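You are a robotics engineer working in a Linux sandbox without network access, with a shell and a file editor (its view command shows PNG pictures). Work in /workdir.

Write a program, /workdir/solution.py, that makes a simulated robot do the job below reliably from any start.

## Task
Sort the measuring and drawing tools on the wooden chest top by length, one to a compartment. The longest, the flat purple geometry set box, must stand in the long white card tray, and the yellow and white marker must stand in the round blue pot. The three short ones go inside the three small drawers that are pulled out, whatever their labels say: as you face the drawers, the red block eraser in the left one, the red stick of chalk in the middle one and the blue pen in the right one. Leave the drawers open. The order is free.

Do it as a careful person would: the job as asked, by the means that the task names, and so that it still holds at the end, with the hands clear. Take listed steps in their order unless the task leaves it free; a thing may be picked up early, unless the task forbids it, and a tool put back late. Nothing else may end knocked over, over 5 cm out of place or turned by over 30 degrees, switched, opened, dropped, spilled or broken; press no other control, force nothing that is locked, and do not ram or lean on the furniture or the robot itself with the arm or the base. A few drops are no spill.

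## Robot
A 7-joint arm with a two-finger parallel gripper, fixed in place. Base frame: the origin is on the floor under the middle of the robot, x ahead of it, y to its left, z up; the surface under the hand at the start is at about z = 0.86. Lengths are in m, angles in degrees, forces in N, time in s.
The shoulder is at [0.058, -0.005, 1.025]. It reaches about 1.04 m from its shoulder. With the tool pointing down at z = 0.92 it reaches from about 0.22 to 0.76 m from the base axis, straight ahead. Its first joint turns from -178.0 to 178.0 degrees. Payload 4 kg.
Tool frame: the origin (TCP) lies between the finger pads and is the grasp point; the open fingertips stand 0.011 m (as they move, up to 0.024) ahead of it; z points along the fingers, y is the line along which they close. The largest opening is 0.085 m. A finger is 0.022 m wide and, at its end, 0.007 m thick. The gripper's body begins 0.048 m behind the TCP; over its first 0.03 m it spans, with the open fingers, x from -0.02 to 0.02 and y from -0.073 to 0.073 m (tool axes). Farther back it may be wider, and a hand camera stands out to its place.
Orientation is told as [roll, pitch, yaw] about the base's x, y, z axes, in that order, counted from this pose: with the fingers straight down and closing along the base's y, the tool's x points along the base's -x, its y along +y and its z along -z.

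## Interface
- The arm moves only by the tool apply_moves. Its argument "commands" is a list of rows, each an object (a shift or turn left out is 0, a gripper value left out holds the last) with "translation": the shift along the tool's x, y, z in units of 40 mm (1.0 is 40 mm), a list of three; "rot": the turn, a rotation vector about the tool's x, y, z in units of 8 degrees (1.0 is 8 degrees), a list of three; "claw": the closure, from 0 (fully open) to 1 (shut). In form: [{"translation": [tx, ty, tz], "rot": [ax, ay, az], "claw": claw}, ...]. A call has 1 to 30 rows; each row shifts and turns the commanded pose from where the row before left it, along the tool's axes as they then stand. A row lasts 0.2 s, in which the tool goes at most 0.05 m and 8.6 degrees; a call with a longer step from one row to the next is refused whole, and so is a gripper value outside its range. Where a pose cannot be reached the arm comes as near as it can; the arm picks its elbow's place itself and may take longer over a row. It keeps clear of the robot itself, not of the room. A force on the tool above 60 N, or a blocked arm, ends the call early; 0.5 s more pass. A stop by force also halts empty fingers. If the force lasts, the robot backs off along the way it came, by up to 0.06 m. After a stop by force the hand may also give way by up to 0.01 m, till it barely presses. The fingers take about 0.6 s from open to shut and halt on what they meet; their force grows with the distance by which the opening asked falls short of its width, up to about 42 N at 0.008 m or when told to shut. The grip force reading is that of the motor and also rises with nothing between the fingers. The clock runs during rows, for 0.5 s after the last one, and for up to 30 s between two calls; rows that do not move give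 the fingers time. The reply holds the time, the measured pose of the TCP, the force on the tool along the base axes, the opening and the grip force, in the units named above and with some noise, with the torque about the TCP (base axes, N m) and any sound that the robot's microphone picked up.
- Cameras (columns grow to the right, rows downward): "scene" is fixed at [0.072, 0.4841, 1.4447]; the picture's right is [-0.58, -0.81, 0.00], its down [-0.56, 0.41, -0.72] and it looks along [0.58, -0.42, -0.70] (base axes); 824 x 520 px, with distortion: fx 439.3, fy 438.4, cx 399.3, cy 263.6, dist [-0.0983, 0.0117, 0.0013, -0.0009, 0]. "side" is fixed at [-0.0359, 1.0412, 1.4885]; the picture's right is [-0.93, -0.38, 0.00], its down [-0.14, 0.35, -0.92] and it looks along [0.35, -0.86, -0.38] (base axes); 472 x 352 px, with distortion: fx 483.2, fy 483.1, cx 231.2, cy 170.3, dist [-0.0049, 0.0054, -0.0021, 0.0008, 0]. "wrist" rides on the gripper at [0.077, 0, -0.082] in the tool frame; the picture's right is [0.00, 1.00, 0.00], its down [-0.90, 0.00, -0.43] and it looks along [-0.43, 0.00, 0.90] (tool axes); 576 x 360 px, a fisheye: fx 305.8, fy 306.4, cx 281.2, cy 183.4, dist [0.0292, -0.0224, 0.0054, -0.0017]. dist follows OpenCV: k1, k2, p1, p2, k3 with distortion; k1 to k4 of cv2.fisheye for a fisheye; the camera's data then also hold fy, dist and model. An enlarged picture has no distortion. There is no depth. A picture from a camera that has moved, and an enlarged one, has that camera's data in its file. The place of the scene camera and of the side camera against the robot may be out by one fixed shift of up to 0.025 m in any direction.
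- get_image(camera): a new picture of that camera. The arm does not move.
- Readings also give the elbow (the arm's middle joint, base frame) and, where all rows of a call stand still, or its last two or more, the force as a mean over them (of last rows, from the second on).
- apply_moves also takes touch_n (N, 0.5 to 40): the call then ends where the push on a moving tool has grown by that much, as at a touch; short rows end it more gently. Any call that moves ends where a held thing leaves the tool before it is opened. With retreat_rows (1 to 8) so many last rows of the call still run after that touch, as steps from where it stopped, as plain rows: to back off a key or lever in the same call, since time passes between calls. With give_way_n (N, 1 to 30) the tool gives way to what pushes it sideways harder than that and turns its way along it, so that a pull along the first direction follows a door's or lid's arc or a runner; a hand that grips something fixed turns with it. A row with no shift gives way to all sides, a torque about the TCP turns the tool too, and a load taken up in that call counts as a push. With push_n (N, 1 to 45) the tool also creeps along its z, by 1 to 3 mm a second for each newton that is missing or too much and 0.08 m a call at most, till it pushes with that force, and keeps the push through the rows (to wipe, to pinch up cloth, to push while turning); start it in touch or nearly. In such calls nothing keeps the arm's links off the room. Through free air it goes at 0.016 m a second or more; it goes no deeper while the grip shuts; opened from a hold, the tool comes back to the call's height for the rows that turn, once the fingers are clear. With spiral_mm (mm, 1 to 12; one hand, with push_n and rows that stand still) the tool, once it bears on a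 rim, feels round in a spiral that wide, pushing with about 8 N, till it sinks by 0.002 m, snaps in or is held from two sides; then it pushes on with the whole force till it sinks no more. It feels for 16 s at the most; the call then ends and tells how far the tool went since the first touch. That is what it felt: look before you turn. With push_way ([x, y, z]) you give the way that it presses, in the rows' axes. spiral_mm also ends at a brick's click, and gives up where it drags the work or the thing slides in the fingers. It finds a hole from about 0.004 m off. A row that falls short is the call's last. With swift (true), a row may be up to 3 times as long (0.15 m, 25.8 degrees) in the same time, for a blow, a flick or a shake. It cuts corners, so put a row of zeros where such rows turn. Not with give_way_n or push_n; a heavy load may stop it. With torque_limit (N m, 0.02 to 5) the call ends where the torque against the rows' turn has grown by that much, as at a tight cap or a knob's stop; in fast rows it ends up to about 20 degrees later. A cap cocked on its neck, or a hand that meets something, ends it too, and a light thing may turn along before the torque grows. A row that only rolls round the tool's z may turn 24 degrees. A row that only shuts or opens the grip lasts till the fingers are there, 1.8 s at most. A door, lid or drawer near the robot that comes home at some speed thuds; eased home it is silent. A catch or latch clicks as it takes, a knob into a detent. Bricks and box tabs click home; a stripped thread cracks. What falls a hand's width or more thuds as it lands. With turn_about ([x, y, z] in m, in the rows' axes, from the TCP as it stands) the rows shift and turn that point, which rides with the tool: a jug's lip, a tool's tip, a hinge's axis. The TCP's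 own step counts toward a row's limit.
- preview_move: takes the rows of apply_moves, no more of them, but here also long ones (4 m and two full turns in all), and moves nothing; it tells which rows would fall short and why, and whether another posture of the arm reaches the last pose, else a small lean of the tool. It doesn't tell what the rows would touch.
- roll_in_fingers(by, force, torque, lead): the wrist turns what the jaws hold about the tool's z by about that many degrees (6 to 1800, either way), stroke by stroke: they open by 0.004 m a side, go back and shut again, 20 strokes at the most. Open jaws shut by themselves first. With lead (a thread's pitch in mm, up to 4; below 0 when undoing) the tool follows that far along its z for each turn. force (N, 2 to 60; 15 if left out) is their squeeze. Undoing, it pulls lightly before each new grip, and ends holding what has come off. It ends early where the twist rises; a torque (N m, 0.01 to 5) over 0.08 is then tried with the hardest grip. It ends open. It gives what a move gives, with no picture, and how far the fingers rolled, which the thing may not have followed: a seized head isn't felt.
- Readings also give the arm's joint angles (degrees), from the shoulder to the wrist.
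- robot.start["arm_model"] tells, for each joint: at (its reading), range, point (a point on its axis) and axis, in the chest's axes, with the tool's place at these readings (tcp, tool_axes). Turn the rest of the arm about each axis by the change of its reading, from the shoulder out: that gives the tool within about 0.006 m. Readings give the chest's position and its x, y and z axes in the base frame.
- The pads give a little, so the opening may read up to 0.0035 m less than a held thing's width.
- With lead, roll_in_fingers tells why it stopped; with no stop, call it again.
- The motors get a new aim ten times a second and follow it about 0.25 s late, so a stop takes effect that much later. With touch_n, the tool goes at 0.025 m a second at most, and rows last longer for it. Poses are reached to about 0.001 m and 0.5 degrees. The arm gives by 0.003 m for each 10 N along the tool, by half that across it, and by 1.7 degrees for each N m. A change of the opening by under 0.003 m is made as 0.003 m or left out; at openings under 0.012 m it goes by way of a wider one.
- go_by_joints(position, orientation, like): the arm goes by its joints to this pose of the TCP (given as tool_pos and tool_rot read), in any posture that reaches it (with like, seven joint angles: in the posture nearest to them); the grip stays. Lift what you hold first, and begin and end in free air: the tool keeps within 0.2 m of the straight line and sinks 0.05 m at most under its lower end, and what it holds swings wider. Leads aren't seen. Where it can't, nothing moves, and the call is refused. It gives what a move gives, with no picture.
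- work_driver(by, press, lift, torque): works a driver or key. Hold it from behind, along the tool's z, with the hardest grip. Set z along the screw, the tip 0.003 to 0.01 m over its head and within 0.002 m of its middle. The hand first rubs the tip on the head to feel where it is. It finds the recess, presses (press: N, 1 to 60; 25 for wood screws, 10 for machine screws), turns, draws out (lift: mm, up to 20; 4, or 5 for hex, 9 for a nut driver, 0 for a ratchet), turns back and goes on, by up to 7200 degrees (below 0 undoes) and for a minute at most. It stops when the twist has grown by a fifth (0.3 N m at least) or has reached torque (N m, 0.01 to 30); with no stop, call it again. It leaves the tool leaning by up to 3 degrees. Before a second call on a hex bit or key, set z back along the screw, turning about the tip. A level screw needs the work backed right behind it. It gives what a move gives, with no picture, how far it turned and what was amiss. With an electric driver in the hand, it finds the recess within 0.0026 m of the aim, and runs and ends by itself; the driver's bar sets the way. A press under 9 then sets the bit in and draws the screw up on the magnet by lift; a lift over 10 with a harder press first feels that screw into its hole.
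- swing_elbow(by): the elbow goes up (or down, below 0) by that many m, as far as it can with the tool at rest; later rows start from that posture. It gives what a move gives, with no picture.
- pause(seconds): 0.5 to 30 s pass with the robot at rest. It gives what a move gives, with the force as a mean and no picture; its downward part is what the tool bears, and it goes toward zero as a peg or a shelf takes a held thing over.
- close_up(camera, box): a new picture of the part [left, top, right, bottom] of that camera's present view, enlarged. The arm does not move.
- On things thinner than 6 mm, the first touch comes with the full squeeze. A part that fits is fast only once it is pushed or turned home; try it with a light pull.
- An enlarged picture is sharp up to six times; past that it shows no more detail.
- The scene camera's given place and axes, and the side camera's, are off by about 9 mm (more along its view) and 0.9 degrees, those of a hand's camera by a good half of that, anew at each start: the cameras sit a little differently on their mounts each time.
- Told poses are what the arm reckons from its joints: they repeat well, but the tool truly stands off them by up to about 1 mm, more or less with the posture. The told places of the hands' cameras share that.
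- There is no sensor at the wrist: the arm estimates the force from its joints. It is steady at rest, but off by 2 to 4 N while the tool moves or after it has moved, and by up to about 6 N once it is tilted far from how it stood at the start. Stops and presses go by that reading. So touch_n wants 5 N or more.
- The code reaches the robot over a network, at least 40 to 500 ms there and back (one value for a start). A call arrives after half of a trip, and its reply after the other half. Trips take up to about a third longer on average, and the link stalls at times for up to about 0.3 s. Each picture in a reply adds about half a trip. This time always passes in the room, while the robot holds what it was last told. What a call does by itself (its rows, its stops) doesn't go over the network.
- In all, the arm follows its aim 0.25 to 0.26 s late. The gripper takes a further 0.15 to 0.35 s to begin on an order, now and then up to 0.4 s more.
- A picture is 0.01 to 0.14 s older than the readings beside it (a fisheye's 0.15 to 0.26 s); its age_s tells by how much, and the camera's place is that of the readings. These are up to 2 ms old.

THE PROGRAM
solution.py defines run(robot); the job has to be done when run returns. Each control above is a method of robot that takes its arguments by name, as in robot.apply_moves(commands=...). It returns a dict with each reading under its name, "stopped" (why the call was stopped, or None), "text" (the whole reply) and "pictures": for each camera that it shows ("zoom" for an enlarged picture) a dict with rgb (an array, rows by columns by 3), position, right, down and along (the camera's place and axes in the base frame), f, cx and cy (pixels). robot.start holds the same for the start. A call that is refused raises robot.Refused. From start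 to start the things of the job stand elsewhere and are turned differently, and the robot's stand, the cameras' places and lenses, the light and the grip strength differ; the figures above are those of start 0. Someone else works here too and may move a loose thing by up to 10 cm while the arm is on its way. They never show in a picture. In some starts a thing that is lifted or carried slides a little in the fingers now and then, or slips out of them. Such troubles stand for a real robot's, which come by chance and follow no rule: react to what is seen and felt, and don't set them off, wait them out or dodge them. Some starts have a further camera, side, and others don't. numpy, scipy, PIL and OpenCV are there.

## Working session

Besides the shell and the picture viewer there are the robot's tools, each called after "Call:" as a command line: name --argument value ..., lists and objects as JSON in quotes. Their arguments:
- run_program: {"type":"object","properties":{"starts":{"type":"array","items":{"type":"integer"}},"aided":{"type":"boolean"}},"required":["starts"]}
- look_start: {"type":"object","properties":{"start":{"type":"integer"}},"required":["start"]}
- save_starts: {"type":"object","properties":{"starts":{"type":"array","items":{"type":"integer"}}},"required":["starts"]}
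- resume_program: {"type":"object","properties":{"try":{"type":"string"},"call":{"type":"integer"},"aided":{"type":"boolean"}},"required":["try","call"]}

Start 0 reads:
t: 0.0
tool_pos: [0.3747, -0.2664, 1.1511]
tool_rot: [0.0, 0.0, 0.0]
ft_force: [0.0, 0.0, 0.0]
ft_torque: [0.0, 0.0, 0.0]
gripper_width: 0.0853
gripper_force: 0.0
joint angles: [-27.1, 13.6, 18.5, 72.0, -4.3, 95.1, -135.3]
elbow: [0.147, -0.0511, 1.4331]
chest position: [0.0001, 0.0001, 1.0248]
chest axes: [[1.0, -0.0002, 0.0], [0.0002, 1.0, 0.0], [0.0, 0.0, 1.0]]
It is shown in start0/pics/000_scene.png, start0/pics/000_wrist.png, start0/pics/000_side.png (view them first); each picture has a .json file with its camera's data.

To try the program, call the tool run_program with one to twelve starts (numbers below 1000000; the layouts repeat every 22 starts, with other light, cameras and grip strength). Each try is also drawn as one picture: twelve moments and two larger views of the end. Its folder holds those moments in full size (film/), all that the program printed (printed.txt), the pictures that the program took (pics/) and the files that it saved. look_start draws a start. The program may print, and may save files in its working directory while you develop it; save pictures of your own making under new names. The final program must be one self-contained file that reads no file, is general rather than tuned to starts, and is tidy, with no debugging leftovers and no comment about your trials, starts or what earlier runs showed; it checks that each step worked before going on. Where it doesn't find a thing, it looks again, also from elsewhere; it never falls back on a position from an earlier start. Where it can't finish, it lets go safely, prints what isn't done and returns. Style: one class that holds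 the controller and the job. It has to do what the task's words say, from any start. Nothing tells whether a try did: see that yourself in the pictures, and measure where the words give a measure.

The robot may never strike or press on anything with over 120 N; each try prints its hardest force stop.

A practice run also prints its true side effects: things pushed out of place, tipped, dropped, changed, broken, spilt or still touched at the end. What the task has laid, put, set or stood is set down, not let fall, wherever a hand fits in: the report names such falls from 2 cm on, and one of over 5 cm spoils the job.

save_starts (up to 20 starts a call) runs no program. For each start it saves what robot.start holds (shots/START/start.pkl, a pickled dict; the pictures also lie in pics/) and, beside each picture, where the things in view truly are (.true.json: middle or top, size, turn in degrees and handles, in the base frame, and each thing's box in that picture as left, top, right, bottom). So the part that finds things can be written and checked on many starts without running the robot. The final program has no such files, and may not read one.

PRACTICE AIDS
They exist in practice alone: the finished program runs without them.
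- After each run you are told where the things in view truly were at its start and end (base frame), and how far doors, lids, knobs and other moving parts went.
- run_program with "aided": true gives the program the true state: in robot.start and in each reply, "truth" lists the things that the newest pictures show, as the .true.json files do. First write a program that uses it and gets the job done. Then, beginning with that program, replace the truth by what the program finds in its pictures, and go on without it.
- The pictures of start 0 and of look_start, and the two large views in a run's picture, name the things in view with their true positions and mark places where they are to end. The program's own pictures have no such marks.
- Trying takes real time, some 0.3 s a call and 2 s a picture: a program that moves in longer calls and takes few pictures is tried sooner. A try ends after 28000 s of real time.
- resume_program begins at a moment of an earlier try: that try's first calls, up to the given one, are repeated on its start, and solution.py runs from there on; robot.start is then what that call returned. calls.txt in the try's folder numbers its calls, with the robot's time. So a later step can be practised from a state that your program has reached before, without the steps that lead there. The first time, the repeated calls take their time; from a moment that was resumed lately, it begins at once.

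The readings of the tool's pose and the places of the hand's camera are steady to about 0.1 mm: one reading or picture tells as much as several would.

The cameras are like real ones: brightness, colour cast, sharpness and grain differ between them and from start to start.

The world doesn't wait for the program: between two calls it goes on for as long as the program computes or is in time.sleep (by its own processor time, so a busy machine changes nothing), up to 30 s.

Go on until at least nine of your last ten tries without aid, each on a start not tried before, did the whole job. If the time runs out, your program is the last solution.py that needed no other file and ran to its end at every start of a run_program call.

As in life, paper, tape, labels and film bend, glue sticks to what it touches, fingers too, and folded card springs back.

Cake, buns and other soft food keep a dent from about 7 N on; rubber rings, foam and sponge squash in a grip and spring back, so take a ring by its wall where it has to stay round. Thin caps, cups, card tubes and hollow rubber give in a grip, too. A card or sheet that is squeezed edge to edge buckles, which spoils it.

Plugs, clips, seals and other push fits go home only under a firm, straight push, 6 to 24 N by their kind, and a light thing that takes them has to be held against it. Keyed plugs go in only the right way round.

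```bash
cd /workdir; ls -laR . | head -50; for f in start0/pics/*.json; do echo $f; cat $f; echo; done; nproc; free -g; python3 -c "import cv2, numpy, scipy; print(cv2.__version__, numpy.__version__, scipy.__version__)"; python3 --version; pip list 2>/dev/null
```

```text
.:
total 16
drwxr-xr-x  4 agent agent 4096 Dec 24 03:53 .
drwxr-xr-x 22 root  root  4096 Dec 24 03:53 ..
drwxr-xr-x  2 agent agent 4096 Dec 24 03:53 pics
drwxr-xr-x  3 agent agent 4096 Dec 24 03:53 start0

./pics:
total 8
drwxr-xr-x 2 agent agent 4096 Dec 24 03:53 .
drwxr-xr-x 4 agent agent 4096 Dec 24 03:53 ..

./start0:
total 12
drwxr-xr-x 3 agent agent 4096 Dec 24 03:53 .
drwxr-xr-x 4 agent agent 4096 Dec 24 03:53 ..
drwxr-xr-x 2 agent agent 4096 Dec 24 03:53 pics

./start0/pics:
total 1216
drwxr-xr-x 2 agent agent   4096 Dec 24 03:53 .
drwxr-xr-x 3 agent agent   4096 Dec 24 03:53 ..
-rw-r--r-- 1 agent agent    277 Jan  1  1970 000_scene.json
-rw-r--r-- 1 agent agent 609703 Jan  1  1970 000_scene.png
-rw-r--r-- 1 agent agent    278 Jan  1  1970 000_side.json
-rw-r--r-- 1 agent agent 286829 Jan  1  1970 000_side.png
-rw-r--r-- 1 agent agent    273 Jan  1  1970 000_wrist.json
-rw-r--r-- 1 agent agent 320263 Jan  1  1970 000_wrist.png
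start0/pics/000_scene.json
{"position": [0.072, 0.4841, 1.4447], "right": [-0.5844, -0.8114, 0.0], "down": [-0.5649, 0.4069, -0.7179], "along": [0.5825, -0.4195, -0.6962], "f": 439.3, "cx": 399.3, "cy": 263.6, "fy": 438.4, "dist": [-0.0983, 0.0117, 0.0013, -0.0009, 0], "model": "radial", "age_s": 0.101}
start0/pics/000_side.json
{"position": [-0.0359, 1.0412, 1.4885], "right": [-0.9254, -0.3791, 0.0], "down": [-0.1449, 0.3538, -0.924], "along": [0.3503, -0.8551, -0.3823], "f": 483.2, "cx": 231.2, "cy": 170.3, "fy": 483.1, "dist": [-0.0049, 0.0054, -0.0021, 0.0008, 0], "model": "radial", "age_s": 0.113}
start0/pics/000_wrist.json
{"position": [0.298, -0.2665, 1.2325], "right": [-0.0001, 1.0, 0.0013], "down": [0.9021, -0.0005, 0.4315], "along": [0.4315, 0.0012, -0.9021], "f": 305.8, "cx": 281.2, "cy": 183.4, "fy": 306.4, "dist": [0.0292, -0.0224, 0.0054, -0.0017], "model": "fisheye", "age_s": 0.221}
2
               total        used        free      shared  buff/cache   available
Mem:               3           0           3           0           0           3
Swap:              0           0           0
4.12.0 2.3.5 1.16.1
Python 3.13.15
```

View /workdir/start0/pics/000_scene.png

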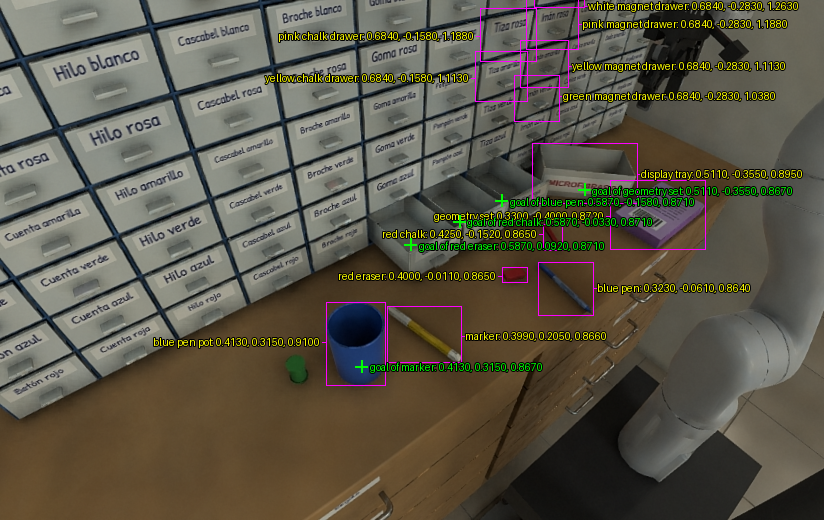

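View /workdir/start0/pics/000_wrist.png

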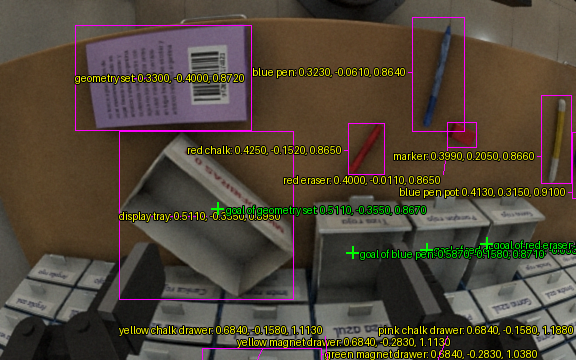

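View /workdir/start0/pics/000_side.png

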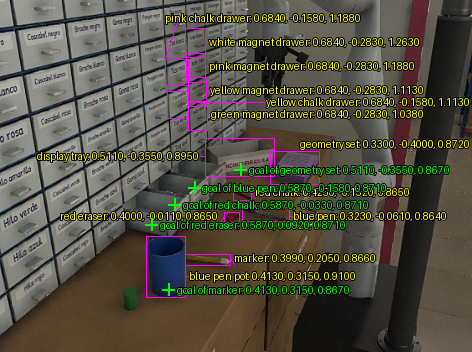

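Call:
save_starts --starts '[0,1,2,3,4,5,6,7,8,9,10,11,12,13,14,15,16,17,18,19]'

```text
shots/0: start.pkl, pics/000_scene.true.json, pics/000_wrist.true.json, pics/000_side.true.json
shots/1: start.pkl, pics/000_scene.true.json, pics/000_wrist.true.json, pics/000_side.true.json
shots/2: start.pkl, pics/000_scene.true.json, pics/000_wrist.true.json, pics/000_side.true.json
shots/3: start.pkl, pics/000_scene.true.json, pics/000_wrist.true.json, pics/000_side.true.json
shots/4: start.pkl, pics/000_scene.true.json, pics/000_wrist.true.json, pics/000_side.true.json
shots/5: start.pkl, pics/000_scene.true.json, pics/000_wrist.true.json, pics/000_side.true.json
shots/6: start.pkl, pics/000_scene.true.json, pics/000_wrist.true.json, pics/000_side.true.json
shots/7: start.pkl, pics/000_scene.true.json, pics/000_wrist.true.json, pics/000_side.true.json
shots/8: start.pkl, pics/000_scene.true.json, pics/000_wrist.true.json, pics/000_side.true.json
shots/9: start.pkl, pics/000_scene.true.json, pics/000_wrist.true.json, pics/000_side.true.json
shots/10: start.pkl, pics/000_scene.true.json, pics/000_wrist.true.json, pics/000_side.true.json
shots/11: start.pkl, pics/000_scene.true.json, pics/000_wrist.true.json, pics/000_side.true.json
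shots/12: start.pkl, pics/000_scene.true.json, pics/000_wrist.true.json, pics/000_side.true.json
shots/13: start.pkl, pics/000_scene.true.json, pics/000_wrist.true.json, pics/000_side.true.json
shots/14: start.pkl, pics/000_scene.true.json, pics/000_wrist.true.json, pics/000_side.true.json
shots/15: start.pkl, pics/000_scene.true.json, pics/000_wrist.true.json, pics/000_side.true.json
shots/16: start.pkl, pics/000_scene.true.json, pics/000_wrist.true.json, pics/000_side.true.json
shots/17: start.pkl, pics/000_scene.true.json, pics/000_wrist.true.json, pics/000_side.true.json
shots/18: start.pkl, pics/000_scene.true.json, pics/000_wrist.true.json, pics/000_side.true.json
shots/19: start.pkl, pics/000_scene.true.json, pics/000_wrist.true.json, pics/000_side.true.json
```

```bash
cd /workdir; ls -R shots/0; cat shots/0/pics/000_scene.true.json; echo; python3 -c "
import pickle
d=pickle.load(open('shots/0/start.pkl','rb'))
for k,v in d.items():
    if k!='pictures': print(k,':',v)
for k,v in d['pictures'].items():
    print(k,{a:(b if a!='rgb' else b.shape) for a,b in v.items()})
"
```

```text
shots/0:
pics
start.pkl

shots/0/pics:
000_scene.json
000_scene.png
000_scene.true.json
000_side.json
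000_side.png
000_side.true.json
000_wrist.json
000_wrist.png
000_wrist.true.json
{"time_s": 0.0, "things": [{"name": "geometry set", "centre": [0.33, -0.4, 0.872], "size": [0.11, 0.025, 0.2], "yaw": 0.0, "tilt": 90, "foot_top_z": [0.86, 0.885], "box": [610, 180, 705, 249]}, {"name": "display tray", "centre": [0.511, -0.355, 0.895], "size": [0.2, 0.11, 0.07], "yaw": -134.0, "tilt": 0, "foot_top_z": [0.86, 0.93], "box": [532, 143, 637, 203]}, {"name": "red chalk", "centre": [0.425, -0.152, 0.865], "size": [0.011, 0.07, 0.01], "yaw": 63.0, "tilt": 0, "foot_top_z": [0.86, 0.87], "box": [543, 224, 562, 250]}, {"name": "red pompom drawer", "top": [0.587, -0.033, 0.871], "size": [0.1, 0.151], "yaw": -90.0}, {"name": "red eraser", "centre": [0.4, -0.011, 0.865], "size": [0.022, 0.04, 0.011], "yaw": -18.0, "tilt": 0, "foot_top_z": [0.86, 0.871], "box": [502, 267, 527, 282]}, {"name": "red eraser drawer", "top": [0.587, 0.092, 0.871], "size": [0.1, 0.151], "yaw": -90.0}, {"name": "marker", "centre": [0.399, 0.205, 0.866], "size": [0.014, 0.15, 0.012], "yaw": -80.0, "tilt": 0, "foot_top_z": [0.86, 0.872], "box": [387, 306, 461, 362]}, {"name": "blue pen pot", "centre": [0.413, 0.315, 0.91], "size": [0.08, 0.08, 0.1], "yaw": 44.0, "tilt": 0, "foot_top_z": [0.86, 0.96], "box": [326, 302, 385, 385]}, {"name": "blue pen", "centre": [0.323, -0.061, 0.864], "size": [0.01, 0.14, 0.009], "yaw": -98.0, "tilt": 0, "foot_top_z": [0.86, 0.869], "box": [538, 262, 593, 315]}, {"name": "red chalk drawer", "top": [0.587, -0.158, 0.871], "size": [0.1, 0.151], "yaw": -90.0}, {"name": "pink magnet drawer", "centre": [0.684, -0.283, 1.188], "handles": [[0.609, -0.283, 1.19]], "moves": "slides", "axis": [-1.0, 0.0, 0.0], "now": 0.0, "shut_open": [0.0, 0.12], "box": [526, -1, 578, 49]}, {"name": "yellow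 magnet drawer", "centre": [0.684, -0.283, 1.113], "handles": [[0.609, -0.283, 1.115]], "moves": "slides", "axis": [-1.0, 0.0, 0.0], "now": 0.0, "shut_open": [0.0, 0.12], "box": [520, 40, 568, 87]}, {"name": "white magnet drawer", "centre": [0.684, -0.283, 1.263], "handles": [[0.609, -0.283, 1.265]], "moves": "slides", "axis": [-1.0, 0.0, 0.0], "now": 0.0, "shut_open": [0.0, 0.12], "box": [534, -30, 584, 7]}, {"name": "green magnet drawer", "centre": [0.684, -0.283, 1.038], "handles": [[0.609, -0.283, 1.04]], "moves": "slides", "axis": [-1.0, 0.0, 0.0], "now": 0.0, "shut_open": [0.0, 0.12], "box": [514, 75, 559, 121]}, {"name": "pink chalk drawer", "centre": [0.684, -0.158, 1.188], "handles": [[0.609, -0.158, 1.19]], "moves": "slides", "axis": [-1.0, 0.0, 0.0], "now": 0.0, "shut_open": [0.0, 0.12], "box": [480, 8, 536, 61]}, {"name": "yellow chalk drawer", "centre": [0.684, -0.158, 1.113], "handles": [[0.609, -0.158, 1.115]], "moves": "slides", "axis": [-1.0, 0.0, 0.0], "now": 0.0, "shut_open": [0.0, 0.12], "box": [475, 51, 527, 101]}]}
stopped : None
text : t: 0.0
tool_pos: [0.3747, -0.2664, 1.1511]
tool_rot: [0.0, 0.0, 0.0]
ft_force: [0.0, 0.0, 0.0]
ft_torque: [0.0, 0.0, 0.0]
gripper_width: 0.0853
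gripper_force: 0.0
joint angles: [-27.1, 13.6, 18.5, 72.0, -4.3, 95.1, -135.3]
elbow: [0.147, -0.0511, 1.4331]
chest position: [0.0001, 0.0001, 1.0248]
chest axes: [[1.0, -0.0002, 0.0], [0.0002, 1.0, 0.0], [0.0, 0.0, 1.0]]
t : 0.0
tool_pos : [0.3747, -0.2664, 1.1511]
tool_rot : [0.0, 0.0, 0.0]
ft_force : [0.0, 0.0, 0.0]
ft_torque : [0.0, 0.0, 0.0]
gripper_width : 0.0853
gripper_force : 0.0
joint angles : [-27.1, 13.6, 18.5, 72.0, -4.3, 95.1, -135.3]
elbow : [0.147, -0.0511, 1.4331]
chest position : [0.0001, 0.0001, 1.0248]
chest axes : [[1.0, -0.0002, 0.0], [0.0002, 1.0, 0.0], [0.0, 0.0, 1.0]]
arm_model : {'at': [-27.08, 13.6, 18.48, 71.98, -4.3, 95.09, -135.27], 'range': [[-175.0, 175.0], [-126.0, 126.0], [-175.0, 175.0], [2.0, 145.0], [-175.0, 175.0], [-117.0, 117.0], [-175.0, 175.0]], 'point': [[0.06, 0.0, -0.1284], [0.0576, -0.0048, 0.0], [0.0987, -0.033, 0.2045], [0.1473, -0.051, 0.4085], [0.2994, -0.1925, 0.4265], [0.3745, -0.2666, 0.4358], [0.3746, -0.2664, 0.2684]], 'axis': [[0.0, 0.0, 1.0], [0.4552, 0.8904, 0.0], [-0.2094, 0.107, -0.972], [0.706, 0.7043, -0.0745], [-0.7081, 0.7005, -0.0885], [0.7033, 0.7109, 0.0001], [0.0, -0.0002, 1.0]], 'slides': [False, False, False, False, False, False, False], 'tcp': [0.3746, -0.2664, 0.1263], 'tool_axes': [[-1.0, -0.0007, 0.0], [-0.0007, 1.0, 0.0002], [0.0, 0.0002, -1.0]]}
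scene {'position': array([0.072 , 0.4841, 1.4447]), 'right': array([-0.5844, -0.8114,  0.    ]), 'down': array([-0.5649,  0.4069, -0.7179]), 'along': array([ 0.5825, -0.4195, -0.6962]), 'f': 439.3, 'cx': 399.3, 'cy': 263.6, 'fy': 438.4, 'dist': array([-0.0983,  0.0117,  0.0013, -0.0009,  0.    ]), 'model': 'radial', 'age_s': 0.101, 'rgb': (520, 824, 3)}
wrist {'position': array([ 0.298 , -0.2665,  1.2325]), 'right': array([-1.0e-04,  1.0e+00,  1.3e-03]), 'down': array([ 9.021e-01, -5.000e-04,  4.315e-01]), 'along': array([ 0.4315,  0.0012, -0.9021]), 'f': 305.8, 'cx': 281.2, 'cy': 183.4, 'fy': 306.4, 'dist': array([ 0.0292, -0.0224,  0.0054, -0.0017]), 'model': 'fisheye', 'age_s': 0.221, 'rgb': (360, 576, 3)}
side {'position': array([-0.0359,  1.0412,  1.4885]), 'right': array([-0.9254, -0.3791,  0.    ]), 'down': array([-0.1449,  0.3538, -0.924 ]), 'along': array([ 0.3503, -0.8551, -0.3823]), 'f': 483.2, 'cx': 231.2, 'cy': 170.3, 'fy': 483.1, 'dist': array([-0.0049,  0.0054, -0.0021,  0.0008,  0.    ]), 'model': 'radial', 'age_s': 0.113, 'rgb': (352, 472, 3)}
```

Call:
save_starts --starts '[20,21,22,23,24,25,26,27,28,29,30,31,32,33,34,35,36,37,38,39]'

```text
shots/20: start.pkl, pics/000_scene.true.json, pics/000_wrist.true.json, pics/000_side.true.json
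shots/21: start.pkl, pics/000_scene.true.json, pics/000_wrist.true.json, pics/000_side.true.json
shots/22: start.pkl, pics/000_scene.true.json, pics/000_wrist.true.json, pics/000_side.true.json
shots/23: start.pkl, pics/000_scene.true.json, pics/000_wrist.true.json, pics/000_side.true.json
shots/24: start.pkl, pics/000_scene.true.json, pics/000_wrist.true.json, pics/000_side.true.json
shots/25: start.pkl, pics/000_scene.true.json, pics/000_wrist.true.json, pics/000_side.true.json
shots/26: start.pkl, pics/000_scene.true.json, pics/000_wrist.true.json, pics/000_side.true.json
shots/27: start.pkl, pics/000_scene.true.json, pics/000_wrist.true.json, pics/000_side.true.json
shots/28: start.pkl, pics/000_scene.true.json, pics/000_wrist.true.json, pics/000_side.true.json
shots/29: start.pkl, pics/000_scene.true.json, pics/000_wrist.true.json, pics/000_side.true.json
shots/30: start.pkl, pics/000_scene.true.json, pics/000_wrist.true.json, pics/000_side.true.json
shots/31: start.pkl, pics/000_scene.true.json, pics/000_wrist.true.json, pics/000_side.true.json
shots/32: start.pkl, pics/000_scene.true.json, pics/000_wrist.true.json, pics/000_side.true.json
shots/33: start.pkl, pics/000_scene.true.json, pics/000_wrist.true.json, pics/000_side.true.json
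shots/34: start.pkl, pics/000_scene.true.json, pics/000_wrist.true.json, pics/000_side.true.json
shots/35: start.pkl, pics/000_scene.true.json, pics/000_wrist.true.json, pics/000_side.true.json
shots/36: start.pkl, pics/000_scene.true.json, pics/000_wrist.true.json, pics/000_side.true.json
shots/37: start.pkl, pics/000_scene.true.json, pics/000_wrist.true.json, pics/000_side.true.json
shots/38: start.pkl, pics/000_scene.true.json, pics/000_wrist.true.json, pics/000_side.true.json
shots/39: start.pkl, pics/000_scene.true.json, pics/000_wrist.true.json, pics/000_side.true.json
```

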